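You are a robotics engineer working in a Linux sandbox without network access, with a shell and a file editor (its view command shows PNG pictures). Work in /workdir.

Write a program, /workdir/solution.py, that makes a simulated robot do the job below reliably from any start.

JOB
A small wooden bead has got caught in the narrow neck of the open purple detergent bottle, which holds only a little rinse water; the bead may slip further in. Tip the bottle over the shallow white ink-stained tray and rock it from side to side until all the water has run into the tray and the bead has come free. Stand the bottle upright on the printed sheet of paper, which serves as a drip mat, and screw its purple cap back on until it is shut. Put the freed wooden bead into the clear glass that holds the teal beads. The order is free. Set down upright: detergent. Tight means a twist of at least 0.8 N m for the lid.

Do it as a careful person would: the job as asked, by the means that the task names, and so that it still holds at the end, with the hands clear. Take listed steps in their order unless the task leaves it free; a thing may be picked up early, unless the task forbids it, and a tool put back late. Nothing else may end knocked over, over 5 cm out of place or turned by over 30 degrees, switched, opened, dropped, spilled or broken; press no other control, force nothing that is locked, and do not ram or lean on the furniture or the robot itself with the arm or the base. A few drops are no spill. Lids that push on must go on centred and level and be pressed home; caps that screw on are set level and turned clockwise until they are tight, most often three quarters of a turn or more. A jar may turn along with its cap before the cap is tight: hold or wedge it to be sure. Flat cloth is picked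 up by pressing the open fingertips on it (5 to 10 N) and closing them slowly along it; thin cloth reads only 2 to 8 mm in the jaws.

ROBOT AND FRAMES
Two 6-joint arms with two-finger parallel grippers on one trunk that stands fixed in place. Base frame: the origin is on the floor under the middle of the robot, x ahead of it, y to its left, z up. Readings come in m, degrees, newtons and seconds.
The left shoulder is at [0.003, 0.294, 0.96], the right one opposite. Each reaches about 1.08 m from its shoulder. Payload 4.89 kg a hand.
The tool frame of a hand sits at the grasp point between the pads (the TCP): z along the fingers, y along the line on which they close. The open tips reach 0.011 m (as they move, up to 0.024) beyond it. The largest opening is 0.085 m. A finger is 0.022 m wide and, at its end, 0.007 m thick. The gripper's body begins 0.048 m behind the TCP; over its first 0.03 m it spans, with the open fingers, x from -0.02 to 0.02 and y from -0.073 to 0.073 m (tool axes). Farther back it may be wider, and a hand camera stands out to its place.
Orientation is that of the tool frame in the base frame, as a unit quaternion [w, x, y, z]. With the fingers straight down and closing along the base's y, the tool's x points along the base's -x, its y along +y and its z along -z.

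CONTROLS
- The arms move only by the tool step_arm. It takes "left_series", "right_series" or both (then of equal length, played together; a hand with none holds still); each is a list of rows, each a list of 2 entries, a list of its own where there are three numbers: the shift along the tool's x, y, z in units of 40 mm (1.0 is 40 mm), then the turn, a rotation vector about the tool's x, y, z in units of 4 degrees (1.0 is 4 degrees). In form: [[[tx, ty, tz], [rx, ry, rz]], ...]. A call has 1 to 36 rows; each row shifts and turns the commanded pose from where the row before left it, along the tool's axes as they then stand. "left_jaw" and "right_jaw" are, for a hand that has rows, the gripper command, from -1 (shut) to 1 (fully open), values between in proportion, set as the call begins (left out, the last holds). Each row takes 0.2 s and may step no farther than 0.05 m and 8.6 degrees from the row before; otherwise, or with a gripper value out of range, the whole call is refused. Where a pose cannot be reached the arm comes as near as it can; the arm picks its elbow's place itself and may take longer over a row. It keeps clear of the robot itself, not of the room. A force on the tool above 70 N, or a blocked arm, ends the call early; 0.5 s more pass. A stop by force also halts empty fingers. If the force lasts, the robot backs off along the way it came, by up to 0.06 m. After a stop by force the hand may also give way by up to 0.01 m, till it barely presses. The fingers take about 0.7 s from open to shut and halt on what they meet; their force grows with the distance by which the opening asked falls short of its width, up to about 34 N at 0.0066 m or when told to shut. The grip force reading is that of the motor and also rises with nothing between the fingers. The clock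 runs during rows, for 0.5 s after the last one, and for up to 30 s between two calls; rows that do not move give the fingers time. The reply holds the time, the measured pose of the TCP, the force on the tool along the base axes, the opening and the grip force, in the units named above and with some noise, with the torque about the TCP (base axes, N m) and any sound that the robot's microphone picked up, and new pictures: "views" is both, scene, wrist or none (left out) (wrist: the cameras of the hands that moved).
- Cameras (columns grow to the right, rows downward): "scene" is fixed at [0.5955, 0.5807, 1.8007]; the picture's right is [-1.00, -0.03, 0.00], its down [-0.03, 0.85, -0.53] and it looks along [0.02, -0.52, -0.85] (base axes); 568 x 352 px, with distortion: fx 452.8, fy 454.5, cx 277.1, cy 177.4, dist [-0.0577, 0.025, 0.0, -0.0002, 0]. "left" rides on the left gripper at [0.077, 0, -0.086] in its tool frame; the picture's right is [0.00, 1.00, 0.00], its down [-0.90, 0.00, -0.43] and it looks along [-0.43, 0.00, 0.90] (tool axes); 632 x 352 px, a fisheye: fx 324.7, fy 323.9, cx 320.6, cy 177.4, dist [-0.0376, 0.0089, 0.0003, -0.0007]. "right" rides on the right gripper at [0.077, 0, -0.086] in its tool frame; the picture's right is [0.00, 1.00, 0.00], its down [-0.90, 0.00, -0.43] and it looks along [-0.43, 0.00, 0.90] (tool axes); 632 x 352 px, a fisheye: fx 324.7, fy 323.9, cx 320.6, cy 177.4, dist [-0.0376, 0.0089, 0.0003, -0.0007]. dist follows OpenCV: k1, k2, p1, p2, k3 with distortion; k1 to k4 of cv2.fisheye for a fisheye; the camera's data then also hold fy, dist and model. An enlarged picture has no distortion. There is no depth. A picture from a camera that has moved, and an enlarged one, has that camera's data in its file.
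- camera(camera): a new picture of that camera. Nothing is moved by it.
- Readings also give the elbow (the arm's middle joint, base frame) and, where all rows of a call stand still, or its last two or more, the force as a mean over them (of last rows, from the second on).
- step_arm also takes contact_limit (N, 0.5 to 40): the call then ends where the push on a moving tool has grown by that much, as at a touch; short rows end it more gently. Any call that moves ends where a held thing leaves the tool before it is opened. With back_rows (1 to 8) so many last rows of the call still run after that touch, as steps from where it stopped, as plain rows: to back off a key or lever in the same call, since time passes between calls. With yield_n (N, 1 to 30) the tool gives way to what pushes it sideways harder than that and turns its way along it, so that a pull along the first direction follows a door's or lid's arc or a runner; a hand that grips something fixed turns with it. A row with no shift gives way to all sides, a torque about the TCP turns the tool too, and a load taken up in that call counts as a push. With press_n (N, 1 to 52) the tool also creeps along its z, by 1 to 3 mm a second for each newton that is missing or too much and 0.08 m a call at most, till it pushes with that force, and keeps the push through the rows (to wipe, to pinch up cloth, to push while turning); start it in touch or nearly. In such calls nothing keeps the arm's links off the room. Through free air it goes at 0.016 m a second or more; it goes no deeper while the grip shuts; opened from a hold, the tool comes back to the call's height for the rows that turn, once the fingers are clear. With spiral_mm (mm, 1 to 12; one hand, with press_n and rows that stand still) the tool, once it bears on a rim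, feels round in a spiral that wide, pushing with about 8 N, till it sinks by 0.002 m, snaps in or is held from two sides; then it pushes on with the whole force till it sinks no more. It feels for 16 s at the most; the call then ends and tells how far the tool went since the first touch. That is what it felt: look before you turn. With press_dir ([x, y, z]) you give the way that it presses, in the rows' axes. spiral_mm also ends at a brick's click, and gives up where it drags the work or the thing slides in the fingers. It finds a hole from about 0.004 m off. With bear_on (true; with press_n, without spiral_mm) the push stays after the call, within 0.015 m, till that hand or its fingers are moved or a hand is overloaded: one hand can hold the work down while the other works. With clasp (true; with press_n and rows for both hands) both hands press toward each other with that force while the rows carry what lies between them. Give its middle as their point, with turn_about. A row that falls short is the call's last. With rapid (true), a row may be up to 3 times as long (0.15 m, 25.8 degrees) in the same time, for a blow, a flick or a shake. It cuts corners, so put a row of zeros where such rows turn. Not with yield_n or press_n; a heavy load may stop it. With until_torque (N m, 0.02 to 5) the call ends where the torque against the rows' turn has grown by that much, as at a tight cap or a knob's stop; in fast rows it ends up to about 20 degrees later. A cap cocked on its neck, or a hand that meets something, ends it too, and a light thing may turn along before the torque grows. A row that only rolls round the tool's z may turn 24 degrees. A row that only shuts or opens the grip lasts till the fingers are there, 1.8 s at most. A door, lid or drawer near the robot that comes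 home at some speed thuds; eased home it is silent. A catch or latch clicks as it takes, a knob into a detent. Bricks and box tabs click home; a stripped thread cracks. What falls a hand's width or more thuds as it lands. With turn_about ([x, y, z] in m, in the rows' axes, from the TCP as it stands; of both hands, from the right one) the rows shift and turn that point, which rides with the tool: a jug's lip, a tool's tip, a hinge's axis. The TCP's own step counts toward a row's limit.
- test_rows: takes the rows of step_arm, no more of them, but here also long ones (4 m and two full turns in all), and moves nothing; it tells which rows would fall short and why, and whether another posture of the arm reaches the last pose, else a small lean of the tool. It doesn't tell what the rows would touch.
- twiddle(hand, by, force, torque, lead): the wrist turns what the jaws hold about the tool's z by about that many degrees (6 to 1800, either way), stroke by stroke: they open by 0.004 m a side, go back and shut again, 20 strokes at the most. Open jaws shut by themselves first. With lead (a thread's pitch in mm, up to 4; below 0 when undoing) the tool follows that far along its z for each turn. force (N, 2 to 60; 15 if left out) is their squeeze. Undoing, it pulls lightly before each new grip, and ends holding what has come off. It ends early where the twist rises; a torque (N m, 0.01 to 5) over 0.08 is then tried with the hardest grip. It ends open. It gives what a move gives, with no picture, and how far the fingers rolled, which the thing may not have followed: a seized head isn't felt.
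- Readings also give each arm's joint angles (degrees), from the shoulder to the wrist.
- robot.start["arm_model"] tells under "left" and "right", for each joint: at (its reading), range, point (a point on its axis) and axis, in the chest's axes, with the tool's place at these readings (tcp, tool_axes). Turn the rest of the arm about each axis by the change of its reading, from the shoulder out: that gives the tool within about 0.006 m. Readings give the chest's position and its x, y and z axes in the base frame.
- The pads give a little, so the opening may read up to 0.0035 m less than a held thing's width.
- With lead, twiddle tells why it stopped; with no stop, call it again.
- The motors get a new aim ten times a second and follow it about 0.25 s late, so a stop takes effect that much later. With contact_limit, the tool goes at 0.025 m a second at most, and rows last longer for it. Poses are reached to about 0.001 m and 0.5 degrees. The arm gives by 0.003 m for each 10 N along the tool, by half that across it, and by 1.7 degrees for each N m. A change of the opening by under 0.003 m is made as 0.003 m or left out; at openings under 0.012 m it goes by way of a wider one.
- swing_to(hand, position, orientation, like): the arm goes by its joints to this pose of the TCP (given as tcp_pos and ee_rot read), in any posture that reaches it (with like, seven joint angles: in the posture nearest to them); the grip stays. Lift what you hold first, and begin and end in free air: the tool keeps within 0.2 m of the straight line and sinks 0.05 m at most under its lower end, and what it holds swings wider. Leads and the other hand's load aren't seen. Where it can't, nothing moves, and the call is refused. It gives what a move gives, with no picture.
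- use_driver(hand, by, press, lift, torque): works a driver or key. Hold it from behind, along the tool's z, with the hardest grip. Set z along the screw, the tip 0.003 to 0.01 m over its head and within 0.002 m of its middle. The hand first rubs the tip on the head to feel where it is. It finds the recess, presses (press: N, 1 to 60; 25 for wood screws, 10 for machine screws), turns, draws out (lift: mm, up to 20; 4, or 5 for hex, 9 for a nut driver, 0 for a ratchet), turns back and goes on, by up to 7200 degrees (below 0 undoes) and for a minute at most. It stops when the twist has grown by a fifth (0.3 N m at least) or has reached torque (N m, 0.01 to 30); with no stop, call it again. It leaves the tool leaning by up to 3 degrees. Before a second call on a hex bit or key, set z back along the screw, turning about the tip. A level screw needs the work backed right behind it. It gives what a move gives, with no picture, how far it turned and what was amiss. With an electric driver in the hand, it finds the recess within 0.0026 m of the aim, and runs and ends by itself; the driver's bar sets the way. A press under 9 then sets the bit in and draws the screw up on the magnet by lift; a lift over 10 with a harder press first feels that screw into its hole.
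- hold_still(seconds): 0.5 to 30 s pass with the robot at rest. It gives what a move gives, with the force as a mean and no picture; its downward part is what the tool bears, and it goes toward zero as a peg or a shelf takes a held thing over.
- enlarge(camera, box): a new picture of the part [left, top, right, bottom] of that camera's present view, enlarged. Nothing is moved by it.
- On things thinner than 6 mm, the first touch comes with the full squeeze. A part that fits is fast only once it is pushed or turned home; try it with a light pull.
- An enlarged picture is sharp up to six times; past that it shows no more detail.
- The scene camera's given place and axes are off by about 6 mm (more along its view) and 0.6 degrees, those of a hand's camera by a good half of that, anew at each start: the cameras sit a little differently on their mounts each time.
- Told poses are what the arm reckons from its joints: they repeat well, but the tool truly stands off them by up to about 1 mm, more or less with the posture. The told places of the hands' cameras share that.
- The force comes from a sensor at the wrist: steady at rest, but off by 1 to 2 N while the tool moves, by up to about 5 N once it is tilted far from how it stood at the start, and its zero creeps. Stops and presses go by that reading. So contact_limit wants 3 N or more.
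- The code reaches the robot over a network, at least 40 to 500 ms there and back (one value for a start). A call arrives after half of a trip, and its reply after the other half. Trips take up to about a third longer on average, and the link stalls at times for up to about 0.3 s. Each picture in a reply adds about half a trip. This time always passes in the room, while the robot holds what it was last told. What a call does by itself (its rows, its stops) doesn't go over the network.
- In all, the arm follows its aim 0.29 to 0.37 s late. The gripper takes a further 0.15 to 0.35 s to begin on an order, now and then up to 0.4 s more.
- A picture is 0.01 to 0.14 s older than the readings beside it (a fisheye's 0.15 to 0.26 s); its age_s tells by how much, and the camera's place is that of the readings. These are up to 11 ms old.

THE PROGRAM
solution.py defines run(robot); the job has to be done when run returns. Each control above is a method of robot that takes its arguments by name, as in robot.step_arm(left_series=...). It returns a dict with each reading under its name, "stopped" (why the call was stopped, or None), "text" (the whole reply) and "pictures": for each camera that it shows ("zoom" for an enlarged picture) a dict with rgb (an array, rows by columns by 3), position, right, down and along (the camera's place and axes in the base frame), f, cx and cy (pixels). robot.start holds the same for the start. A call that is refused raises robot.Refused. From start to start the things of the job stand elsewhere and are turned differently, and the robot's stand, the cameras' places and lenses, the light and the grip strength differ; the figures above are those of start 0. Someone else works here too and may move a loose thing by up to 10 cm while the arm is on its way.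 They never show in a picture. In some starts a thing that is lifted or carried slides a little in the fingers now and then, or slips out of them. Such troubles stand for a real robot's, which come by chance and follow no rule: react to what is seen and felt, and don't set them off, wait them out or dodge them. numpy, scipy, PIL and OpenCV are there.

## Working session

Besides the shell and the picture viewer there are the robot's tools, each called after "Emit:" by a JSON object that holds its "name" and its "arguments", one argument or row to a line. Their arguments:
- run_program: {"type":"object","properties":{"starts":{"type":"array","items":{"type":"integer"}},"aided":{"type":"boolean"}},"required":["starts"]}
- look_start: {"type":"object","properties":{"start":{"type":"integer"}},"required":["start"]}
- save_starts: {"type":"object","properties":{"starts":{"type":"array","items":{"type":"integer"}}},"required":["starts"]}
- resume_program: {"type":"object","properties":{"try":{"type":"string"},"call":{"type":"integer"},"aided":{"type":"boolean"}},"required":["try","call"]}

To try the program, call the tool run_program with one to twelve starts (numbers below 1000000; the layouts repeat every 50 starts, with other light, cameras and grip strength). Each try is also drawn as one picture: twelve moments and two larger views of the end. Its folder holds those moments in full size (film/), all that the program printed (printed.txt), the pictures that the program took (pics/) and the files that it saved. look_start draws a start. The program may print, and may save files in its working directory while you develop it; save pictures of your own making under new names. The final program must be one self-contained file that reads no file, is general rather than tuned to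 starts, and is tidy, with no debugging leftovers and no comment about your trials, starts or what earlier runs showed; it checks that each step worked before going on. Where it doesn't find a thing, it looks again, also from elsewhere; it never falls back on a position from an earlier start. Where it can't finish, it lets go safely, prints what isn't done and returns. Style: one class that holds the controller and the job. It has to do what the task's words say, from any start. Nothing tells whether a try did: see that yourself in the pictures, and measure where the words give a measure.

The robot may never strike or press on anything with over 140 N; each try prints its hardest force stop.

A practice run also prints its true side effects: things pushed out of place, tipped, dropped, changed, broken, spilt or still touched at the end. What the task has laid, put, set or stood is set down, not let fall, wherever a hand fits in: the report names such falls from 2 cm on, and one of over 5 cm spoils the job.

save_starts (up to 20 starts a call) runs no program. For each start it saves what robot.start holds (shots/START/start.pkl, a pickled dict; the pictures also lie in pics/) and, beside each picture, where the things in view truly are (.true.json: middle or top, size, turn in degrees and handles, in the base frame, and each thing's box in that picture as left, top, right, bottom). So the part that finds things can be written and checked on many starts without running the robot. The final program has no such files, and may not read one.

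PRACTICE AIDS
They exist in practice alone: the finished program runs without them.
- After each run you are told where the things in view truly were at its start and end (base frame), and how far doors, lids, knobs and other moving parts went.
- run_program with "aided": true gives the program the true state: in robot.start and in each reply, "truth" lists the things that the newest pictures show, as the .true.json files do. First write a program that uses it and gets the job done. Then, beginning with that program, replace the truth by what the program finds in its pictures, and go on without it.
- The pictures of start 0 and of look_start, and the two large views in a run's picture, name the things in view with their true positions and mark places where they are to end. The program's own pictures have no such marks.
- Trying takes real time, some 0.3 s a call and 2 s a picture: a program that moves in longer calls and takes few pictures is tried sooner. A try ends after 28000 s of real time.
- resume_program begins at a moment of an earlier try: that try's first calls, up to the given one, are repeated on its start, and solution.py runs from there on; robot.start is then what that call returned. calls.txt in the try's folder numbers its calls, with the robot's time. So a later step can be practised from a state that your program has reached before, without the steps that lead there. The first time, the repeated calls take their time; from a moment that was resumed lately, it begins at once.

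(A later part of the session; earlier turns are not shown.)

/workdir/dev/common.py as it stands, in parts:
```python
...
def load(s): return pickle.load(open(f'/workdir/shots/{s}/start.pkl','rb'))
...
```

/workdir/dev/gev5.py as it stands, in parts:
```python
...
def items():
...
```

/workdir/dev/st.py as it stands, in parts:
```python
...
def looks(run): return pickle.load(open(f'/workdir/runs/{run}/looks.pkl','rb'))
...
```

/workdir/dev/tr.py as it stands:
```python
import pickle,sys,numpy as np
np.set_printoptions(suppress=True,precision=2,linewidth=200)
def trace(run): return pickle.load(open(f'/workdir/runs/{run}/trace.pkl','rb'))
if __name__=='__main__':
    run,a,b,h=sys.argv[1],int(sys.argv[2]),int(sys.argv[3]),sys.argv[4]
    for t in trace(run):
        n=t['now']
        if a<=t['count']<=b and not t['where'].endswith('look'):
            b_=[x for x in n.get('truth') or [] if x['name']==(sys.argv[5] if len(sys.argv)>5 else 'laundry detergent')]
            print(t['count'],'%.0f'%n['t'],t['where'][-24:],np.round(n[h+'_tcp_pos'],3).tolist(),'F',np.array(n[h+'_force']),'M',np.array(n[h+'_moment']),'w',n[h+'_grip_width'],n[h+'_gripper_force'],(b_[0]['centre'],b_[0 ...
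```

Emit:
{"name": "run_program", "arguments": {
  "starts": [187,200,207,253,261,237,208,213,226,231]
}}

```text
start 187: the program ran to its end; ended at 521 s after 188 calls; force stops 0; side effects: none; picture: runs/078_start187/film.png
truly, at the start (base frame, m): laundry detergent middle [0.82, -0.053, 0.881], turned 23.0 degrees; mixing tray middle [0.689, 0.367, 0.748], turned -163.0 degrees; paper sheet middle [1.011, -0.212, 0.74], its own corners [[0.835, -0.222, 0.74], [0.977, -0.385, 0.74], [1.187, -0.202, 0.74], [1.046, -0.039, 0.74]], 100% lying open; wooden bead middle [0.81, -0.057, 0.99], turned -67.0 degrees; bead jar middle [0.525, 0.26, 0.786], turned 104.0 degrees
truly, at the end (base frame, m): laundry detergent middle [1.014, -0.215, 0.882], turned -138.0 degrees; mixing tray middle [0.689, 0.367, 0.748], turned -163.0 degrees; paper sheet middle [1.012, -0.212, 0.74], its own corners [[0.836, -0.223, 0.74], [0.979, -0.385, 0.74], [1.188, -0.201, 0.74], [1.046, -0.039, 0.74]], 100% lying open; wooden bead middle [0.519, 0.24, 0.765], turned 134.0 degrees; bead jar middle [0.525, 0.26, 0.786], turned 104.0 degrees
Trouble in emptying the bottle into the tray: the bottle has slid in the fingers.

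start 200: the program ran to its end; ended at 400 s after 152 calls; force stops 0; side effects: none; picture: runs/078_start200/film.png
truly, at the start (base frame, m): laundry detergent middle [0.942, 0.075, 0.881], turned 33.0 degrees; mixing tray middle [0.811, 0.227, 0.748], turned -144.0 degrees; paper sheet middle [1.082, -0.282, 0.74], its own corners [[0.906, -0.292, 0.74], [1.048, -0.455, 0.74], [1.258, -0.272, 0.74], [1.116, -0.109, 0.74]], 100% lying open; wooden bead middle [0.933, 0.07, 0.99], turned -57.0 degrees; bead jar middle [0.484, 0.202, 0.786], turned 44.0 degrees
truly, at the end (base frame, m): laundry detergent middle [1.085, -0.278, 0.882], turned -148.0 degrees; mixing tray middle [0.811, 0.227, 0.748], turned -144.0 degrees; paper sheet middle [1.082, -0.283, 0.74], its own corners [[0.906, -0.294, 0.74], [1.049, -0.456, 0.74], [1.258, -0.271, 0.74], [1.115, -0.109, 0.74]], 100% lying open; wooden bead middle [0.486, 0.204, 0.767], turned 41.0 degrees; bead jar middle [0.484, 0.202, 0.786], turned 44.0 degrees; cassette tape middle [0.367, 0.538, 0.765], turned -33.0 degrees

start 207: the program ran to its end; ended at 419 s after 151 calls; force stops 0; side effects: none; picture: runs/078_start207/film.png
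truly, at the start (base frame, m): laundry detergent middle [0.882, -0.009, 0.881], turned 45.0 degrees; mixing tray middle [0.754, 0.378, 0.748], turned -8.0 degrees; paper sheet middle [1.047, -0.177, 0.74], its own corners [[0.87, -0.187, 0.74], [1.012, -0.35, 0.74], [1.223, -0.167, 0.74], [1.081, -0.004, 0.74]], 100% lying open; wooden bead middle [0.875, -0.016, 0.99], turned -45.0 degrees; bead jar middle [0.549, 0.309, 0.786], turned -26.0 degrees
truly, at the end (base frame, m): laundry detergent middle [1.045, -0.178, 0.882], turned -140.0 degrees; mixing tray middle [0.754, 0.378, 0.748], turned -8.0 degrees; paper sheet middle [1.048, -0.175, 0.74], its own corners [[0.872, -0.184, 0.74], [1.013, -0.348, 0.74], [1.225, -0.167, 0.74], [1.084, -0.003, 0.74]], 100% lying open; wooden bead middle [0.547, 0.301, 0.766], turned 1.0 degrees; bead jar middle [0.549, 0.309, 0.786], turned -26.0 degrees

start 253: the program ran to its end; ended at 453 s after 178 calls; force stops 0; side effects: none; picture: runs/078_start253/film.png
truly, at the start (base frame, m): laundry detergent middle [0.9, 0.014, 0.881], turned -26.0 degrees; mixing tray middle [0.735, 0.176, 0.748], turned -39.0 degrees; paper sheet middle [1.011, -0.212, 0.74], its own corners [[0.835, -0.222, 0.74], [0.977, -0.385, 0.74], [1.187, -0.202, 0.74], [1.046, -0.039, 0.74]], 100% lying open; wooden bead middle [0.891, 0.018, 0.99], turned -116.0 degrees; bead jar middle [0.566, 0.125, 0.786], turned 162.0 degrees
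truly, at the end (base frame, m): laundry detergent middle [1.002, -0.218, 0.882], turned -140.0 degrees; mixing tray middle [0.735, 0.176, 0.748], turned -39.0 degrees; paper sheet middle [1.011, -0.212, 0.74], its own corners [[0.835, -0.221, 0.74], [0.975, -0.385, 0.74], [1.187, -0.203, 0.74], [1.046, -0.039, 0.74]], 100% lying open; wooden bead middle [0.561, 0.13, 0.766], turned 0.0 degrees; bead jar middle [0.566, 0.125, 0.786], turned 162.0 degrees

start 261: the program ran to its end; ended at 405 s after 152 calls; force stops 0; side effects: none; picture: runs/078_start261/film.png
truly, at the start (base frame, m): laundry detergent middle [0.906, 0.036, 0.881], turned 121.0 degrees; mixing tray middle [0.523, 0.19, 0.748], turned 116.0 degrees; paper sheet middle [1.011, -0.212, 0.74], its own corners [[0.835, -0.222, 0.74], [0.977, -0.385, 0.74], [1.187, -0.202, 0.74], [1.046, -0.039, 0.74]], 100% lying open; wooden bead middle [0.911, 0.027, 0.99], turned 31.0 degrees; bead jar middle [0.491, 0.386, 0.786], turned 20.0 degrees
truly, at the end (base frame, m): laundry detergent middle [1.008, -0.213, 0.882], turned -139.0 degrees; mixing tray middle [0.523, 0.19, 0.748], turned 116.0 degrees; paper sheet middle [1.011, -0.212, 0.74], its own corners [[0.835, -0.222, 0.74], [0.977, -0.385, 0.74], [1.187, -0.202, 0.74], [1.046, -0.039, 0.74]], 100% lying open; wooden bead middle [0.496, 0.383, 0.766], turned -101.0 degrees; bead jar middle [0.491, 0.386, 0.786], turned 20.0 degrees

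start 237: the program ran to its end; ended at 419 s after 154 calls; force stops 0; side effects: none; picture: runs/078_start237/film.png
truly, at the start (base frame, m): laundry detergent middle [0.82, -0.053, 0.881], turned 23.0 degrees; mixing tray middle [0.689, 0.367, 0.748], turned -163.0 degrees; paper sheet middle [1.011, -0.212, 0.74], its own corners [[0.835, -0.222, 0.74], [0.977, -0.385, 0.74], [1.187, -0.202, 0.74], [1.046, -0.039, 0.74]], 100% lying open; wooden bead middle [0.81, -0.057, 0.99], turned -67.0 degrees; bead jar middle [0.525, 0.26, 0.786], turned 104.0 degrees
truly, at the end (base frame, m): laundry detergent middle [1.005, -0.222, 0.882], turned -137.0 degrees; mixing tray middle [0.689, 0.367, 0.748], turned -163.0 degrees; paper sheet middle [1.013, -0.211, 0.74], its own corners [[0.837, -0.222, 0.74], [0.981, -0.384, 0.74], [1.189, -0.199, 0.74], [1.046, -0.037, 0.74]], 100% lying open; wooden bead middle [0.531, 0.248, 0.766], turned -6.0 degrees; bead jar middle [0.525, 0.26, 0.786], turned 104.0 degrees

start 208: the program ran to its end; ended at 473 s after 160 calls; force stops 0; side effects: none; picture: runs/078_start208/film.png
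truly, at the start (base frame, m): laundry detergent middle [0.912, -0.07, 0.881], turned -121.0 degrees; mixing tray middle [0.839, 0.285, 0.748], turned 66.0 degrees; paper sheet middle [1.082, -0.212, 0.74], its own corners [[0.906, -0.222, 0.74], [1.048, -0.385, 0.74], [1.258, -0.202, 0.74], [1.116, -0.039, 0.74]], 100% lying open; wooden bead middle [0.917, -0.062, 0.99], turned 149.0 degrees; bead jar middle [0.559, 0.243, 0.786], turned -116.0 degrees
truly, at the end (base frame, m): laundry detergent middle [1.085, -0.223, 0.882], turned -151.0 degrees; mixing tray middle [0.839, 0.285, 0.748], turned 66.0 degrees; paper sheet middle [1.083, -0.212, 0.74], its own corners [[0.907, -0.222, 0.74], [1.048, -0.385, 0.74], [1.259, -0.202, 0.74], [1.117, -0.039, 0.74]], 100% lying open; wooden bead middle [0.56, 0.256, 0.767], turned -179.0 degrees; bead jar middle [0.559, 0.243, 0.786], turned -116.0 degrees

start 213: the program ran to its end; ended at 460 s after 177 calls; force stops 0; side effects: none; picture: runs/078_start213/film.png
truly, at the start (base frame, m): laundry detergent middle [0.984, 0.079, 0.881], turned 33.0 degrees; mixing tray middle [0.824, 0.166, 0.748], turned -143.0 degrees; paper sheet middle [1.082, -0.212, 0.74], its own corners [[0.906, -0.222, 0.74], [1.047, -0.385, 0.74], [1.258, -0.202, 0.74], [1.116, -0.039, 0.74]], 100% lying open; wooden bead middle [0.976, 0.074, 0.99], turned -57.0 degrees; bead jar middle [0.741, 0.349, 0.786], turned -53.0 degrees
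truly, at the end (base frame, m): laundry detergent middle [1.083, -0.209, 0.882], turned -149.0 degrees; mixing tray middle [0.824, 0.166, 0.748], turned -143.0 degrees; paper sheet middle [1.083, -0.212, 0.74], its own corners [[0.907, -0.223, 0.74], [1.049, -0.385, 0.74], [1.259, -0.202, 0.74], [1.117, -0.039, 0.74]], 100% lying open; wooden bead middle [0.746, 0.338, 0.766], turned 79.0 degrees; bead jar middle [0.741, 0.349, 0.786], turned -53.0 degrees
Trouble in emptying the bottle into the tray: the right arm was stopped (stopped in row 11 (right hand): the held thing left the tool; the commanded pose is now the measured one).

start 226: the program ran to its end; ended at 585 s after 211 calls; force stops 0; side effects: none; picture: runs/078_start226/film.png
truly, at the start (base frame, m): laundry detergent middle [0.837, 0.084, 0.881], turned -14.0 degrees; mixing tray middle [0.675, 0.223, 0.748], turned 39.0 degrees; paper sheet middle [1.011, -0.212, 0.74], its own corners [[0.835, -0.222, 0.74], [0.977, -0.385, 0.74], [1.187, -0.202, 0.74], [1.046, -0.039, 0.74]], 100% lying open; wooden bead middle [0.827, 0.087, 0.99], turned -104.0 degrees; bead jar middle [0.544, 0.274, 0.786], turned 37.0 degrees
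truly, at the end (base frame, m): laundry detergent middle [1.015, -0.213, 0.882], turned -141.0 degrees; mixing tray middle [0.675, 0.223, 0.748], turned 39.0 degrees; paper sheet middle [1.012, -0.212, 0.74], its own corners [[0.836, -0.223, 0.74], [0.979, -0.385, 0.74], [1.188, -0.201, 0.74], [1.046, -0.039, 0.74]], 100% lying open; wooden bead middle [0.547, 0.27, 0.766], turned -12.0 degrees; bead jar middle [0.544, 0.274, 0.786], turned 37.0 degrees
Trouble in standing the bottle on the paper: the right arm was stopped (stopped in row 10 (right hand): the held thing left the tool; the commanded pose is now the measured one).

start 231: the program ran to its end; ended at 426 s after 150 calls; force stops 0; side effects: none; picture: runs/078_start231/film.png
truly, at the start (base frame, m): laundry detergent middle [0.827, 0.153, 0.881], turned -92.0 degrees; mixing tray middle [0.544, 0.138, 0.748], turned -85.0 degrees; paper sheet middle [1.011, -0.212, 0.74], its own corners [[0.835, -0.222, 0.74], [0.977, -0.385, 0.74], [1.187, -0.202, 0.74], [1.046, -0.039, 0.74]], 100% lying open; wooden bead middle [0.828, 0.163, 0.99], turned 178.0 degrees; bead jar middle [0.461, 0.26, 0.786], turned -131.0 degrees; lid middle [0.686, -0.021, 0.76], turned -45.0 degrees
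truly, at the end (base frame, m): laundry detergent middle [1.01, -0.211, 0.882], turned -140.0 degrees; mixing tray middle [0.544, 0.138, 0.748], turned -86.0 degrees; paper sheet middle [1.011, -0.212, 0.74], its own corners [[0.835, -0.222, 0.74], [0.977, -0.385, 0.74], [1.188, -0.202, 0.74], [1.046, -0.039, 0.74]], 100% lying open; wooden bead middle [0.458, 0.275, 0.766], turned -59.0 degrees; bead jar middle [0.461, 0.26, 0.786], turned -131.0 degrees
```

```bash
cd /workdir; for r in runs/078_*; do echo "== $r"; grep -E "tight|GRIP|MISS|has_moved|thud|crack|pinch|CRASH" $r/dev.txt | cut -c1-170; done
```

```text
== runs/078_start187
[145 408s] tight True -101 1.03 0.2467 spirals 1
[176 490s] pinch True [-35. -30.] over 3.9 w 0.0185 pitch 90
== runs/078_start200
[107 272s] tight True -100 1.09 0.2466 spirals 0
[140 363s] pinch True [10.  8.] over 3.6 w 0.0187 pitch 90
== runs/078_start207
[108 306s] tight True -101 1.08 0.2464 spirals 0
[139 389s] pinch True [21. 21.] over 3.1 w 0.02 pitch 90
== runs/078_start208
[102 290s] tight True -100 1.05 0.2446 spirals 0
[138 411s] pinch False [-20. -39.] over 18.3 w 0.0 pitch 90
[148 435s] pinch True [ -7. -17.] over 5.5 w 0.018 pitch 90
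== runs/078_start213
[135 348s] tight True -98 0.99 0.2458 spirals 0
[165 428s] pinch True [-16.  22.] over 3.7 w 0.0188 pitch 90
== runs/078_start226
[109 301s] tight True -98 1.01 0.2419 spirals 1
[120 334s] TEXT and_on_paper/carry_to_paper/carry_to_any ['heard: thud', 'stopped in row 10 (right hand): the held thing left the tool; the commanded pose is now the meas
[200 557s] pinch True [1. 6.] over 3.8 w 0.0185 pitch 90
== runs/078_start231
[108 308s] tight True -101 1.02 0.2468 spirals 1
[138 389s] pinch True [56. -4.] over 3.8 w 0.0195 pitch 90
== runs/078_start237
[112 311s] tight True -103 1.05 0.2484 spirals 0
[142 388s] pinch True [-21.   1.] over 3.5 w 0.0184 pitch 90
== runs/078_start253
[109 285s] tight True -98 1.01 0.2482 spirals 0
[143 376s] pinch False [-52.  35.] over 18.0 w 0.0 pitch 90
[156 403s] pinch False [-48.  31.] over 17.2 w 0.0 pitch 90
[166 421s] pinch True [-30.  18.] over 4.2 w 0.0176 pitch 90
== runs/078_start261
[109 294s] tight True -101 1.06 0.2471 spirals 0
[140 376s] pinch True [ -5. -19.] over 3.5 w 0.0179 pitch 90
```

View /workdir/runs/078_start226/film.png

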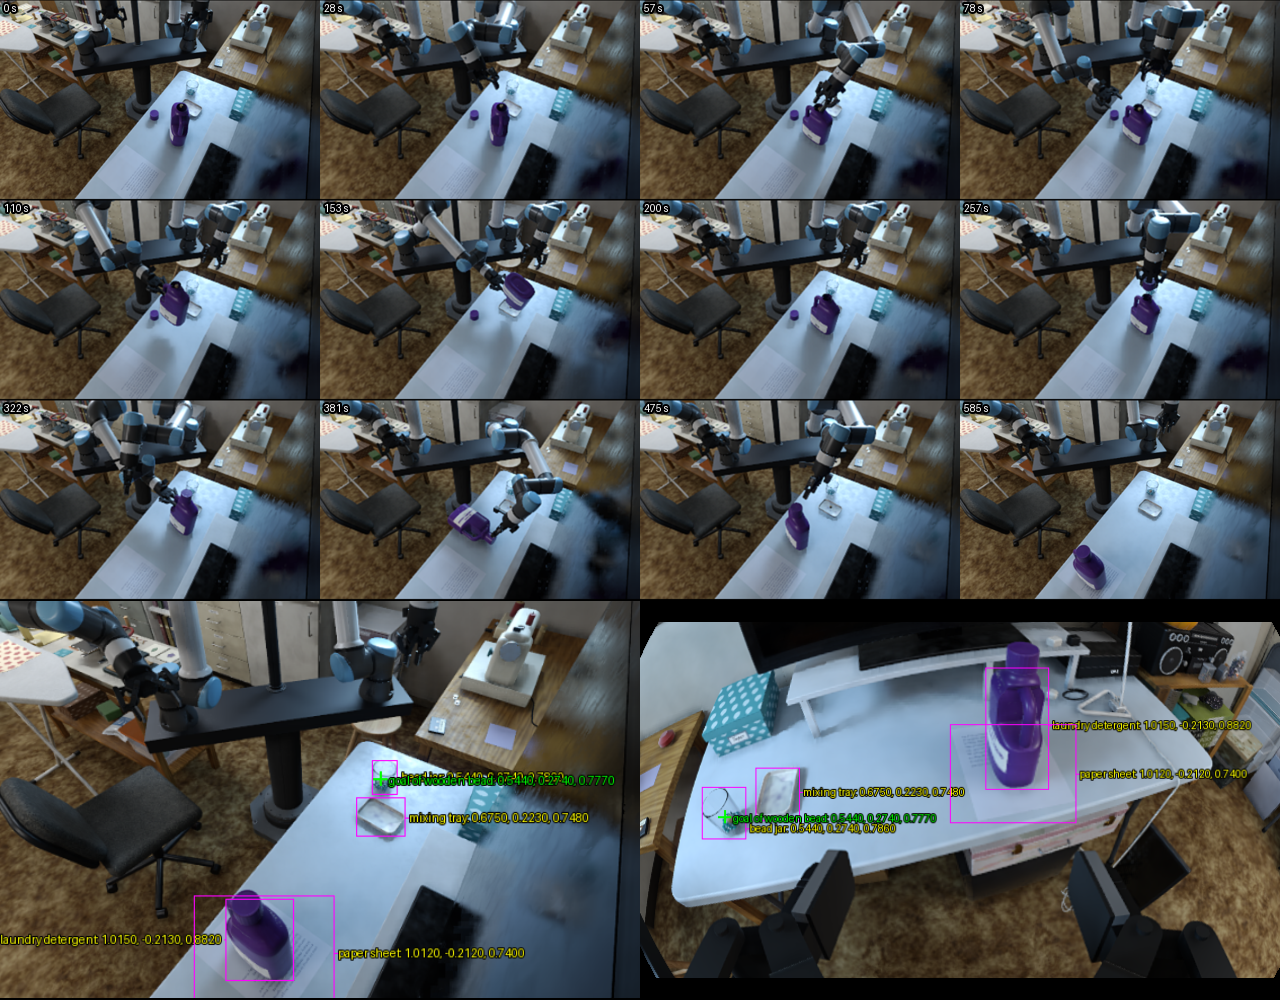

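Emit:
{"name": "run_program", "arguments": {
  "starts": [206,209,210,212,215,216,217,218,221,222,225,227]
}}

```text
start 206: the program ran to its end; ended at 401 s after 150 calls; force stops 0; side effects: none; picture: runs/079_start206/film.png
truly, at the start (base frame, m): laundry detergent middle [0.805, 0.001, 0.881], turned 143.0 degrees; mixing tray middle [0.692, 0.151, 0.748], turned 129.0 degrees; paper sheet middle [1.011, -0.212, 0.74], its own corners [[0.835, -0.222, 0.74], [0.977, -0.385, 0.74], [1.187, -0.202, 0.74], [1.046, -0.039, 0.74]], 100% lying open; wooden bead middle [0.813, -0.005, 0.99], turned 53.0 degrees; bead jar middle [0.617, 0.402, 0.786], turned 8.0 degrees
truly, at the end (base frame, m): laundry detergent middle [1.006, -0.211, 0.882], turned -138.0 degrees; mixing tray middle [0.692, 0.151, 0.748], turned 129.0 degrees; paper sheet middle [1.013, -0.212, 0.74], its own corners [[0.837, -0.222, 0.74], [0.979, -0.385, 0.74], [1.189, -0.201, 0.74], [1.047, -0.038, 0.74]], 100% lying open; wooden bead middle [0.62, 0.404, 0.767], turned 74.0 degrees; bead jar middle [0.617, 0.402, 0.786], turned 8.0 degrees
truly, parts that move: paper suitcase lid turns from 0 (shut) to 100 (open) degrees: -0 at the start, -0 to -0 on the way, -0 at the end

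start 209: the program ran to its end; ended at 395 s after 151 calls; force stops 0; side effects: none; picture: runs/079_start209/film.png
truly, at the start (base frame, m): laundry detergent middle [0.853, 0.083, 0.881], turned 172.0 degrees; mixing tray middle [0.669, 0.355, 0.748], turned -160.0 degrees; paper sheet middle [1.011, -0.212, 0.74], its own corners [[0.835, -0.222, 0.74], [0.977, -0.385, 0.74], [1.187, -0.202, 0.74], [1.046, -0.039, 0.74]], 100% lying open; wooden bead middle [0.863, 0.081, 0.99], turned 82.0 degrees; bead jar middle [0.443, 0.376, 0.786], turned 28.0 degrees
truly, at the end (base frame, m): laundry detergent middle [1.001, -0.227, 0.882], turned -135.0 degrees; mixing tray middle [0.669, 0.355, 0.748], turned -160.0 degrees; paper sheet middle [1.013, -0.211, 0.74], its own corners [[0.837, -0.223, 0.74], [0.981, -0.384, 0.74], [1.189, -0.199, 0.74], [1.045, -0.037, 0.74]], 100% lying open; wooden bead middle [0.446, 0.378, 0.767], turned 111.0 degrees; bead jar middle [0.443, 0.376, 0.786], turned 28.0 degrees

start 210: the program ran to its end; ended at 450 s after 154 calls; force stops 0; side effects: none; picture: runs/079_start210/film.png
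truly, at the start (base frame, m): laundry detergent middle [0.883, -0.096, 0.881], turned -108.0 degrees; mixing tray middle [0.728, 0.126, 0.748], turned 132.0 degrees; paper sheet middle [1.082, -0.212, 0.74], its own corners [[0.906, -0.222, 0.74], [1.048, -0.385, 0.74], [1.258, -0.202, 0.74], [1.116, -0.039, 0.74]], 100% lying open; wooden bead middle [0.886, -0.086, 0.99], turned 162.0 degrees; bead jar middle [0.561, 0.242, 0.786], turned -96.0 degrees
truly, at the end (base frame, m): laundry detergent middle [1.085, -0.204, 0.882], turned -150.0 degrees; mixing tray middle [0.728, 0.126, 0.748], turned 132.0 degrees; paper sheet middle [1.085, -0.211, 0.74], its own corners [[0.909, -0.221, 0.74], [1.05, -0.384, 0.74], [1.261, -0.201, 0.74], [1.119, -0.038, 0.74]], 100% lying open; wooden bead middle [0.555, 0.229, 0.767], turned -146.0 degrees; bead jar middle [0.561, 0.242, 0.786], turned -96.0 degrees

start 212: the program ran to its end; ended at 392 s after 150 calls; force stops 0; side effects: none; picture: runs/079_start212/film.png
truly, at the start (base frame, m): laundry detergent middle [0.859, 0.041, 0.881], turned 74.0 degrees; mixing tray middle [0.643, 0.417, 0.748], turned 137.0 degrees; paper sheet middle [1.011, -0.212, 0.74], its own corners [[0.835, -0.222, 0.74], [0.977, -0.385, 0.74], [1.187, -0.202, 0.74], [1.046, -0.039, 0.74]], 100% lying open; wooden bead middle [0.856, 0.031, 0.99], turned -16.0 degrees; bead jar middle [0.485, 0.376, 0.786], turned -127.0 degrees
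truly, at the end (base frame, m): laundry detergent middle [1.009, -0.207, 0.882], turned -138.0 degrees; mixing tray middle [0.643, 0.417, 0.748], turned 137.0 degrees; paper sheet middle [1.012, -0.212, 0.74], its own corners [[0.835, -0.222, 0.74], [0.977, -0.385, 0.74], [1.188, -0.202, 0.74], [1.046, -0.039, 0.74]], 100% lying open; wooden bead middle [0.483, 0.373, 0.767], turned -166.0 degrees; bead jar middle [0.485, 0.376, 0.786], turned -127.0 degrees
truly, parts that move: paper suitcase lid turns from 0 (shut) to 100 (open) degrees: -0 at the start, -0 to -0 on the way, -0 at the end

start 215: the program ran to its end; ended at 665 s after 244 calls; force stops 0; side effects: none; picture: runs/079_start215/film.png
truly, at the start (base frame, m): laundry detergent middle [0.829, -0.116, 0.881], turned 49.0 degrees; mixing tray middle [0.673, 0.222, 0.748], turned 174.0 degrees; paper sheet middle [1.011, -0.212, 0.74], its own corners [[0.835, -0.222, 0.74], [0.977, -0.385, 0.74], [1.187, -0.202, 0.74], [1.046, -0.039, 0.74]], 100% lying open; wooden bead middle [0.822, -0.123, 0.99], turned -41.0 degrees; bead jar middle [0.44, 0.189, 0.786], turned 49.0 degrees
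truly, at the end (base frame, m): laundry detergent middle [1.015, -0.213, 0.882], turned -141.0 degrees; mixing tray middle [0.673, 0.221, 0.748], turned 174.0 degrees; paper sheet middle [1.011, -0.212, 0.74], its own corners [[0.835, -0.222, 0.74], [0.977, -0.385, 0.74], [1.187, -0.201, 0.74], [1.045, -0.039, 0.74]], 100% lying open; wooden bead middle [0.438, 0.184, 0.766], turned 87.0 degrees; bead jar middle [0.44, 0.189, 0.786], turned 49.0 degrees
Trouble in standing the bottle on the paper: the right arm was stopped (stopped in row 8 (right hand): the held thing left the tool; the commanded pose is now the measured one).
Trouble in standing the bottle on the paper: no way to move the bottle.
Trouble in standing the bottle on the paper: no way to move the bottle.
Trouble in putting the bead into the glass: the left arm was stopped (stopped in row 4 (left hand): the held thing left the tool; the commanded pose is now the measured one).

start 216: the program ran to its end; ended at 394 s after 153 calls; force stops 0; side effects: none; picture: runs/079_start216/film.png
truly, at the start (base frame, m): laundry detergent middle [0.804, -0.118, 0.881], turned 110.0 degrees; mixing tray middle [0.728, 0.14, 0.748], turned 127.0 degrees; paper sheet middle [1.011, -0.212, 0.74], its own corners [[0.835, -0.222, 0.74], [0.977, -0.385, 0.74], [1.187, -0.202, 0.74], [1.046, -0.039, 0.74]], 100% lying open; wooden bead middle [0.807, -0.127, 0.99], turned 20.0 degrees; bead jar middle [0.646, 0.333, 0.786], turned 20.0 degrees
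truly, at the end (base frame, m): laundry detergent middle [1.007, -0.207, 0.882], turned -141.0 degrees; mixing tray middle [0.728, 0.14, 0.748], turned 127.0 degrees; paper sheet middle [1.014, -0.211, 0.74], its own corners [[0.838, -0.222, 0.74], [0.98, -0.384, 0.74], [1.19, -0.2, 0.74], [1.047, -0.038, 0.74]], 100% lying open; wooden bead middle [0.64, 0.325, 0.767], turned -106.0 degrees; bead jar middle [0.646, 0.333, 0.786], turned 20.0 degrees

start 217: the program ran to its end; ended at 396 s after 137 calls; force stops 0; side effects: none; picture: runs/079_start217/film.png
truly, at the start (base frame, m): laundry detergent middle [0.854, -0.116, 0.881], turned -134.0 degrees; mixing tray middle [0.665, 0.366, 0.748], turned -100.0 degrees; paper sheet middle [1.011, -0.212, 0.74], its own corners [[0.835, -0.222, 0.74], [0.977, -0.385, 0.74], [1.187, -0.202, 0.74], [1.046, -0.039, 0.74]], 100% lying open; wooden bead middle [0.861, -0.109, 0.99], turned 136.0 degrees; bead jar middle [0.463, 0.411, 0.786], turned 127.0 degrees
truly, at the end (base frame, m): laundry detergent middle [1.011, -0.217, 0.882], turned -139.0 degrees; mixing tray middle [0.665, 0.366, 0.748], turned -100.0 degrees; paper sheet middle [1.013, -0.212, 0.74], its own corners [[0.837, -0.222, 0.74], [0.978, -0.385, 0.74], [1.189, -0.201, 0.74], [1.047, -0.039, 0.74]], 100% lying open; wooden bead middle [0.46, 0.412, 0.767], turned -171.0 degrees; bead jar middle [0.463, 0.411, 0.786], turned 127.0 degrees

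start 218: the program ran to its end; ended at 391 s after 141 calls; force stops 0; side effects: none; picture: runs/079_start218/film.png
truly, at the start (base frame, m): laundry detergent middle [0.931, 0.069, 0.881], turned -126.0 degrees; mixing tray middle [0.581, 0.11, 0.748], turned -165.0 degrees; paper sheet middle [1.011, -0.212, 0.74], its own corners [[0.835, -0.222, 0.74], [0.977, -0.385, 0.74], [1.187, -0.202, 0.74], [1.046, -0.039, 0.74]], 100% lying open; wooden bead middle [0.936, 0.077, 0.99], turned 144.0 degrees; bead jar middle [0.473, 0.262, 0.786], turned 155.0 degrees
truly, at the end (base frame, m): laundry detergent middle [1.016, -0.212, 0.882], turned -139.0 degrees; mixing tray middle [0.581, 0.11, 0.748], turned -165.0 degrees; paper sheet middle [1.012, -0.212, 0.74], its own corners [[0.836, -0.223, 0.74], [0.978, -0.385, 0.74], [1.188, -0.201, 0.74], [1.046, -0.039, 0.74]], 100% lying open; wooden bead middle [0.471, 0.269, 0.767], turned 150.0 degrees; bead jar middle [0.473, 0.262, 0.786], turned 155.0 degrees

start 221: the program ran to its end; ended at 559 s after 201 calls; force stops 0; side effects: none; picture: runs/079_start221/film.png
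truly, at the start (base frame, m): laundry detergent middle [0.827, -0.081, 0.881], turned -97.0 degrees; mixing tray middle [0.836, 0.187, 0.748], turned -71.0 degrees; paper sheet middle [1.011, -0.212, 0.74], its own corners [[0.835, -0.222, 0.74], [0.977, -0.385, 0.74], [1.187, -0.202, 0.74], [1.046, -0.039, 0.74]], 100% lying open; wooden bead middle [0.828, -0.071, 0.99], turned 173.0 degrees; bead jar middle [0.583, 0.378, 0.786], turned -27.0 degrees
truly, at the end (base frame, m): laundry detergent middle [1.011, -0.217, 0.882], turned -134.0 degrees; mixing tray middle [0.825, 0.193, 0.748], turned -72.0 degrees; paper sheet middle [1.012, -0.212, 0.74], its own corners [[0.836, -0.221, 0.74], [0.977, -0.385, 0.74], [1.188, -0.202, 0.74], [1.047, -0.039, 0.74]], 100% lying open; wooden bead middle [0.581, 0.371, 0.766], turned -92.0 degrees; bead jar middle [0.583, 0.378, 0.786], turned -27.0 degrees

start 222: the program ran to its end; ended at 365 s after 136 calls; force stops 0; side effects: detergent tipped; wood bead on the floor; picture: runs/079_start222/film.png
truly, at the start (base frame, m): laundry detergent middle [0.835, 0.17, 0.881], turned -146.0 degrees; mixing tray middle [0.559, 0.165, 0.748], turned -18.0 degrees; paper sheet middle [1.047, -0.177, 0.74], its own corners [[0.87, -0.187, 0.74], [1.012, -0.35, 0.74], [1.223, -0.167, 0.74], [1.081, -0.004, 0.74]], 100% lying open; wooden bead middle [0.843, 0.176, 0.99], turned 124.0 degrees; bead jar middle [0.566, 0.482, 0.786], turned 8.0 degrees
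truly, at the end (base frame, m): laundry detergent middle [0.604, -0.16, 0.046], turned 165.0 degrees; mixing tray middle [0.556, 0.163, 0.748], turned -19.0 degrees; paper sheet middle [1.047, -0.177, 0.74], its own corners [[0.87, -0.187, 0.74], [1.012, -0.35, 0.74], [1.223, -0.167, 0.74], [1.081, -0.004, 0.74]], 100% lying open; bead jar middle [0.566, 0.482, 0.786], turned 8.0 degrees
Trouble in emptying the bottle into the tray: the bottle has slid in the fingers.
Trouble in emptying the bottle into the tray: the bottle is nowhere to be seen.
Trouble in emptying the bottle into the tray: the bottle is nowhere to be seen.
Trouble in emptying the bottle into the tray: the bottle is nowhere to be seen.
Trouble in emptying the bottle into the tray: the bottle is nowhere to be seen.
Not done: emptying the bottle into the tray; screwing the cap on; standing the bottle on the paper; putting the bead into the glass; taking the hands away.

start 225: the program ran to its end; ended at 394 s after 154 calls; force stops 0; side effects: none; picture: runs/079_start225/film.png
truly, at the start (base frame, m): laundry detergent middle [0.916, 0.016, 0.881], turned 26.0 degrees; mixing tray middle [0.499, 0.317, 0.748], turned -139.0 degrees; paper sheet middle [1.011, -0.212, 0.74], its own corners [[0.835, -0.222, 0.74], [0.977, -0.385, 0.74], [1.187, -0.202, 0.74], [1.046, -0.039, 0.74]], 100% lying open; wooden bead middle [0.907, 0.012, 0.99], turned -64.0 degrees; bead jar middle [0.576, 0.484, 0.786], turned 168.0 degrees
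truly, at the end (base frame, m): laundry detergent middle [1.012, -0.215, 0.882], turned -139.0 degrees; mixing tray middle [0.499, 0.317, 0.748], turned -139.0 degrees; paper sheet middle [1.014, -0.211, 0.74], its own corners [[0.837, -0.221, 0.74], [0.979, -0.384, 0.74], [1.19, -0.201, 0.74], [1.048, -0.038, 0.74]], 100% lying open; wooden bead middle [0.574, 0.492, 0.767], turned -164.0 degrees; bead jar middle [0.576, 0.484, 0.786], turned 168.0 degrees
truly, parts that move: sewing machine hand wheel turns from 0 (shut) to 360 (open) degrees: 0 at the start, 0 to 0 on the way, 0 at the end

start 227: the program ran to its end; ended at 459 s after 153 calls; force stops 0; side effects: none; picture: runs/079_start227/film.png
truly, at the start (base frame, m): laundry detergent middle [0.923, 0.062, 0.881], turned -72.0 degrees; mixing tray middle [0.625, 0.39, 0.748], turned -108.0 degrees; paper sheet middle [1.011, -0.212, 0.74], its own corners [[0.835, -0.222, 0.74], [0.977, -0.385, 0.74], [1.187, -0.202, 0.74], [1.046, -0.039, 0.74]], 100% lying open; wooden bead middle [0.92, 0.072, 0.99], turned -163.0 degrees; bead jar middle [0.524, 0.248, 0.786], turned -102.0 degrees
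truly, at the end (base frame, m): laundry detergent middle [1.01, -0.211, 0.882], turned -139.0 degrees; mixing tray middle [0.625, 0.39, 0.748], turned -108.0 degrees; paper sheet middle [1.012, -0.212, 0.74], its own corners [[0.836, -0.222, 0.74], [0.978, -0.385, 0.74], [1.188, -0.201, 0.74], [1.046, -0.039, 0.74]], 100% lying open; wooden bead middle [0.515, 0.251, 0.767], turned -134.0 degrees; bead jar middle [0.524, 0.248, 0.786], turned -102.0 degrees
```

```bash
cd /workdir; for r in 222 215 221; do echo "== $r"; cut -c1-190 runs/079_start$r/dev.txt | head -30; done; cd dev; python3 tr.py 079_start222 20 75 right | cut -c1-170
```

```text
== 222
[33 76s] clear_hands
[42 114s] TEXT clear_hands/clear_hands/park/go_to_any ['heard: thud, thud']
[47 123s] MISS bottle 0
[49 130s] MISS bottle 0
[51 134s] MISS bottle 0
[53 138s] MISS bottle 0
[55 145s] MISS bottle 0
[57 152s] MISS bottle 0
[59 156s] MISS bottle 0
[61 164s] MISS bottle 0
[63 171s] MISS bottle 0
[65 174s] MISS bottle 0
[65 174s] clear_hands
[69 184s] MISS bottle 0
[71 191s] MISS bottle 0
[73 196s] MISS bottle 0
[75 204s] MISS bottle 0
[77 207s] MISS bottle 0
[79 212s] MISS bottle 0
[81 216s] MISS bottle 0
[83 220s] MISS bottle 0
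[85 227s] MISS bottle 0
[87 231s] MISS bottle 0
[87 231s] clear_hands
[91 244s] MISS bottle 0
[93 250s] MISS bottle 0
[95 255s] MISS bottle 0
[97 259s] MISS bottle 0
[99 263s] MISS bottle 0
[101 269s] MISS bottle 0
== 215
[99 280s] CAP moved [ -0.   0. -13.] err None
[108 303s] tight True -97 1.04 0.2471 spirals 0
[122 345s] TEXT and_on_paper/carry_to_paper/carry_to_any ['heard: thud, thud', 'stopped in row 8 (right hand): the held thing left the tool; the commanded pose is now the measured one']
[123 347s] clear_hands
[133 376s] clear_hands
[149 413s] clear_hands
[215 597s] pinch True [ 45. -38.] over 10.0 w 0.0165 pitch 70
[216 598s] TEXT move_bead/take_bead ['stopped in row 4 (left hand): the held thing left the tool; the commanded pose is now the measured one']
[217 600s] clear_hands
[232 632s] pinch True [ 39. -36.] over 8.6 w 0.0177 pitch 70
[242 659s] clear_hands
== 221
[106 297s] CAP moved [-1.  0.  0.] err None
[109 314s] TEXT cap_bottle/seat_cap ['stopped in row 10 (left hand): it sank and bears again, or is held from two sides; the commanded pose is now the measured one']
[117 329s] tight True -100 1.03 0.2469 spirals 1
[152 439s] pinch False [-55. -26.] over 19.1 w 0.0 pitch 90
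[165 468s] pinch False [-53. -26.] over 20.3 w 0.0 pitch 90
[178 497s] pinch False [-56. -31.] over 19.6 w 0.0 pitch 90
[188 519s] pinch True [-45. -30.] over 11.0 w 0.0183 pitch 90
[199 554s] clear_hands
20 43 empty_bottle/lift_bottle [0.78, 0.136, 0.935] F [ 1.6  2.1 -2. ] M [ 0.06  0.05 -0.06] w 0.0296 31.3 
22 50 ttle/pour/view/go_to_any [0.78, 0.136, 0.935] F [ 1.7  1.9 -1.9] M [ 0.06  0.05 -0.02] w 0.03 31.1 
25 57 empty_bottle/pour [0.613, 0.278, 1.057] F [ 2.8  1.3 -2.3] M [0.1  0.02 0.07] w 0.03 30.9 
26 62 empty_bottle/pour [0.39, 0.239, 0.936] F [ 1.8  3.2 -0.7] M [-0.08  0.18 -0.04] w 0.03 30.9 
29 69 empty_bottle/pour/tip [0.426, 0.206, 0.864] F [1.5 2.3 1.3] M [ 0.01  0.17 -0.01] w 0.0292 29.4 
32 76 empty_bottle/pour/tip [0.389, 0.239, 0.937] F [ 2.1  3.1 -1.4] M [0.03 0.13 0.  ] w 0.0275 30.5 
34 86 tand_bottle/carry_to_any [0.491, 0.284, 1.085] F [ 0.3  2.7 -1.5] M [ 0.    0.09 -0.11] w 0.0248 31.7 
35 91 tand_bottle/carry_to_any [0.635, 0.323, 0.949] F [-0.2  3.5 -0.1] M [-0.24  0.15 -0.15] w 0.0235 31.8 
37 94 ds/stand_bottle/set_down [0.636, 0.313, 0.952] F [ 0.4  3.5 -0.5] M [-0.19  0.16 -0.09] w 0.0235 31.8 
38 96 ttle/set_down/touch_down [0.635, 0.312, 0.943] F [0.1 3.  1.6] M [-0.1   0.06 -0.09] w 0.0235 31.6 
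39 98 set_down/let_go/set_jaws [0.636, 0.313, 0.943] F [-0.1  3.3  1. ] M [-0.13  0.07 -0.11] w 0.0853 0.0 
40 101 d_bottle/set_down/let_go [0.607, 0.231, 0.966] F [ 0.4  4.  -0.1] M [-0.16  0.16 -0.11] w 0.0853 0.1 
41 107 nd_bottle/park/go_to_any [0.55, -0.351, 1.169] F [ 1.6  1.5 -2.3] M [ 0.1   0.07 -0.01] w 0.0853 0.1 
42 114 ear_hands/park/go_to_any [0.55, -0.351, 1.17] F [ 1.8  1.7 -0.9] M [ 0.03  0.01 -0.02] w 0.0853 0.0 
43 115 ear_hands/park/go_to_any [0.551, -0.35, 1.17] F [ 1.2  1.4 -0.6] M [ 0.02  0.01 -0.02] w 0.0853 0.1 
44 118 le/search/view/go_to_any [0.55, -0.35, 1.17] F [ 1.5  1.5 -0.2] M [-0.02  0.07 -0.02] w 0.0853 0.0 
46 123 le/search/view/go_to_any [0.55, -0.35, 1.17] F [ 1.4  1.  -0.5] M [0.04 0.03 0.03] w 0.0853 0.1 
48 130 le/search/view/go_to_any [0.55, -0.35, 1.17] F [ 1.3  0.9 -0.6] M [0.05 0.01 0.03] w 0.0853 0.0 
50 134 le/search/view/go_to_any [0.55, -0.35, 1.17] F [ 1.2  2.1 -0.4] M [-0.04  0.02 -0.1 ] w 0.0853 0.0 
52 138 le/search/view/go_to_any [0.55, -0.35, 1.17] F [1.  0.9 0. ] M [0.03 0.05 0.02] w 0.0853 0.0 
54 145 le/search/view/go_to_any [0.55, -0.35, 1.17] F [ 1.8  1.5 -0.2] M [-0.01  0.1   0.  ] w 0.0853 0.1 
56 152 le/search/view/go_to_any [0.55, -0.35, 1.17] F [ 1.3  1.3 -0.2] M [0.01 0.05 0.  ] w 0.0853 0.0 
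58 156 le/search/view/go_to_any [0.55, -0.35, 1.17] F [1.4 1.5 0.3] M [-0.03  0.13 -0.02] w 0.0853 0.0 
60 164 le/search/view/go_to_any [0.55, -0.35, 1.17] F [ 1.2  1.1 -0.1] M [0.03 0.05 0.01] w 0.0853 0.1 
62 171 le/search/view/go_to_any [0.55, -0.35, 1.17] F [ 1.1  1.1 -0.1] M [0.03 0.07 0.01] w 0.0853 0.1 
64 174 le/search/view/go_to_any [0.55, -0.35, 1.17] F [1.1 1.3 0. ] M [ 0.01  0.08 -0.01] w 0.0853 0.0 
66 179 ear_hands/park/go_to_any [0.55, -0.35, 1.17] F [ 1.1  0.8 -0.1] M [0.03 0.06 0.03] w 0.0853 0.1 
67 181 ear_hands/park/go_to_any [0.55, -0.35, 1.17] F [0.6 0.9 0. ] M [0.03 0.04 0.  ] w 0.0853 0.0 
68 184 up/search/view/go_to_any [0.55, -0.35, 1.17] F [ 1.8  1.5 -0.5] M [0.02 0.07 0.  ] w 0.0853 0.1 
70 191 up/search/view/go_to_any [0.55, -0.35, 1.17] F [ 1.6  1.8 -0.7] M [ 0.01  0.04 -0.04] w 0.0853 0.1 
72 196 up/search/view/go_to_any [0.55, -0.35, 1.17] F [ 2.2  0.9 -0.8] M [0.09 0.06 0.1 ] w 0.0853 0.1 
74 204 up/search/view/go_to_any [0.55, -0.35, 1.17] F [ 1.8  0.9 -0.8] M [0.06 0.03 0.08] w 0.0853 0.1 
```

View /workdir/runs/079_start222/film.png

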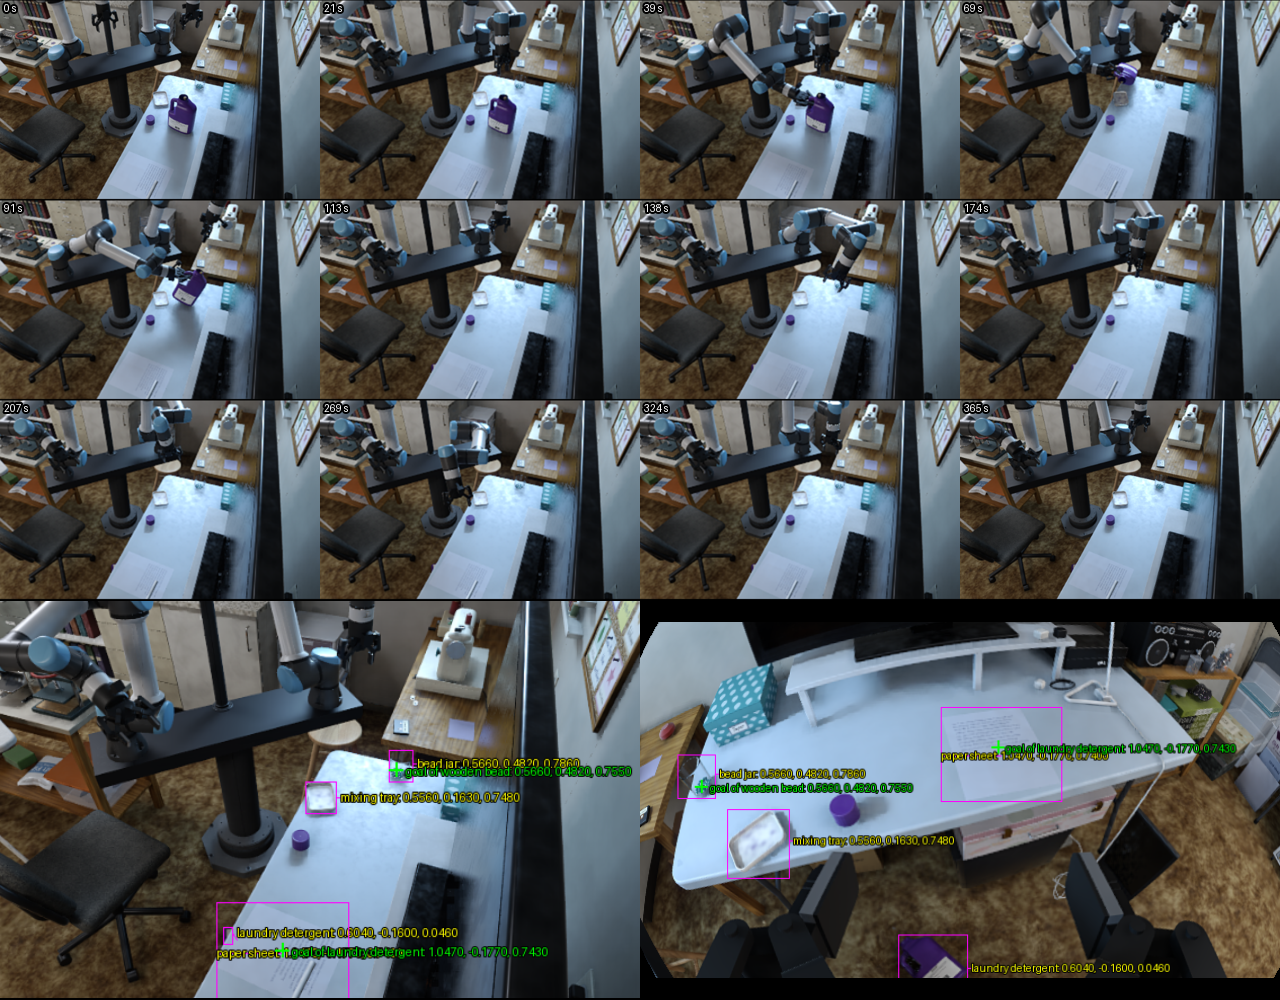

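```bash
cd /workdir/dev; python3 tr.py 079_start222 8 21 right | cut -c1-170; cat > /tmp/v.py <<'E'
import sys; sys.path.insert(0,'/workdir/dev')
import pickle,numpy as np,cv2
from scipy.spatial.transform import Rotation
np.set_printoptions(suppress=True,precision=3,linewidth=200)
L=pickle.load(open('/workdir/runs/079_start222/looks.pkl','rb'))
ims=[]
for e in L:
    if 14<=e['count']<=37:
        for g in e.get('grips',[]):
            T=g[3]; print(e['count'],'grip pos',T[:3,3],'z',T[:3,2],'y',T[:3,1])
        for h,p in e['shots'].items():
            im=np.ascontiguousarray(p['rgb']); cv2.putText(im,f"{e['count']} {h}",(5,20),0,.7,(255,255,0),2); ims.append(cv2.resize(im,(474,264)))
while len(ims)%3: ims.append(0*ims[0])
cv2.imwrite('/tmp/s222.png',np.vstack([np.hstack(ims[i:i+3]) for i in range(0,len(ims),3)])[...,::-1])
E
python3 /tmp/v.py
```

```text
9 21 andle/reach_for/set_jaws [0.55, -0.35, 1.17] F [1.5 2.3 0.2] M [-0.08  0.11 -0.11] w 0.0853 0.1 
10 26 ndle/reach_for/go_to_any [0.704, 0.084, 0.906] F [1.8 1.4 0.6] M [0.06 0.08 0.05] w 0.0853 0.1 
13 31 dle/grip_handle/close_on [0.752, 0.117, 0.9] F [1.  1.8 0.2] M [ 0.07  0.01 -0.07] w 0.0853 0.1 
14 33 dle/grip_handle/close_on [0.777, 0.134, 0.897] F [1.  1.3 0.2] M [0.08 0.01 0.01] w 0.0853 0.1 
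15 36 handle/close_on/set_jaws [0.777, 0.134, 0.897] F [1.  1.5 0.3] M [ 0.08 -0.01 -0.02] w 0.0239 41.6 
18 39 empty_bottle/lift_bottle [0.777, 0.134, 0.917] F [ 1.4  1.9 -2. ] M [ 0.06  0.06 -0.06] w 0.0288 32.7 
20 43 empty_bottle/lift_bottle [0.78, 0.136, 0.935] F [ 1.6  2.1 -2. ] M [ 0.06  0.05 -0.06] w 0.0296 31.3 
17 grip pos [0.07  0.001 0.157] z [-0.996 -0.005 -0.087] y [-0.004  1.    -0.001]
19 grip pos [0.055 0.001 0.175] z [-0.994  0.014 -0.111] y [ 0.014  1.    -0.001]
21 grip pos [0.054 0.001 0.176] z [-0.993  0.013 -0.114] y [0.013 1.    0.   ]
24 grip pos [0.054 0.001 0.177] z [-0.993  0.015 -0.116] y [0.015 1.    0.001]
28 grip pos [0.053 0.001 0.177] z [-0.995  0.023 -0.095] y [0.023 1.    0.006]
31 grip pos [0.055 0.001 0.177] z [-0.971 -0.218 -0.099] y [-0.219  0.976  0.004]
33 grip pos [ 0.049 -0.001  0.19 ] z [-0.864 -0.403 -0.301] y [-0.416  0.909 -0.023]
36 grip pos [ 0.046 -0.003  0.192] z [-0.831 -0.492 -0.26 ] y [-0.498  0.866 -0.047]
```

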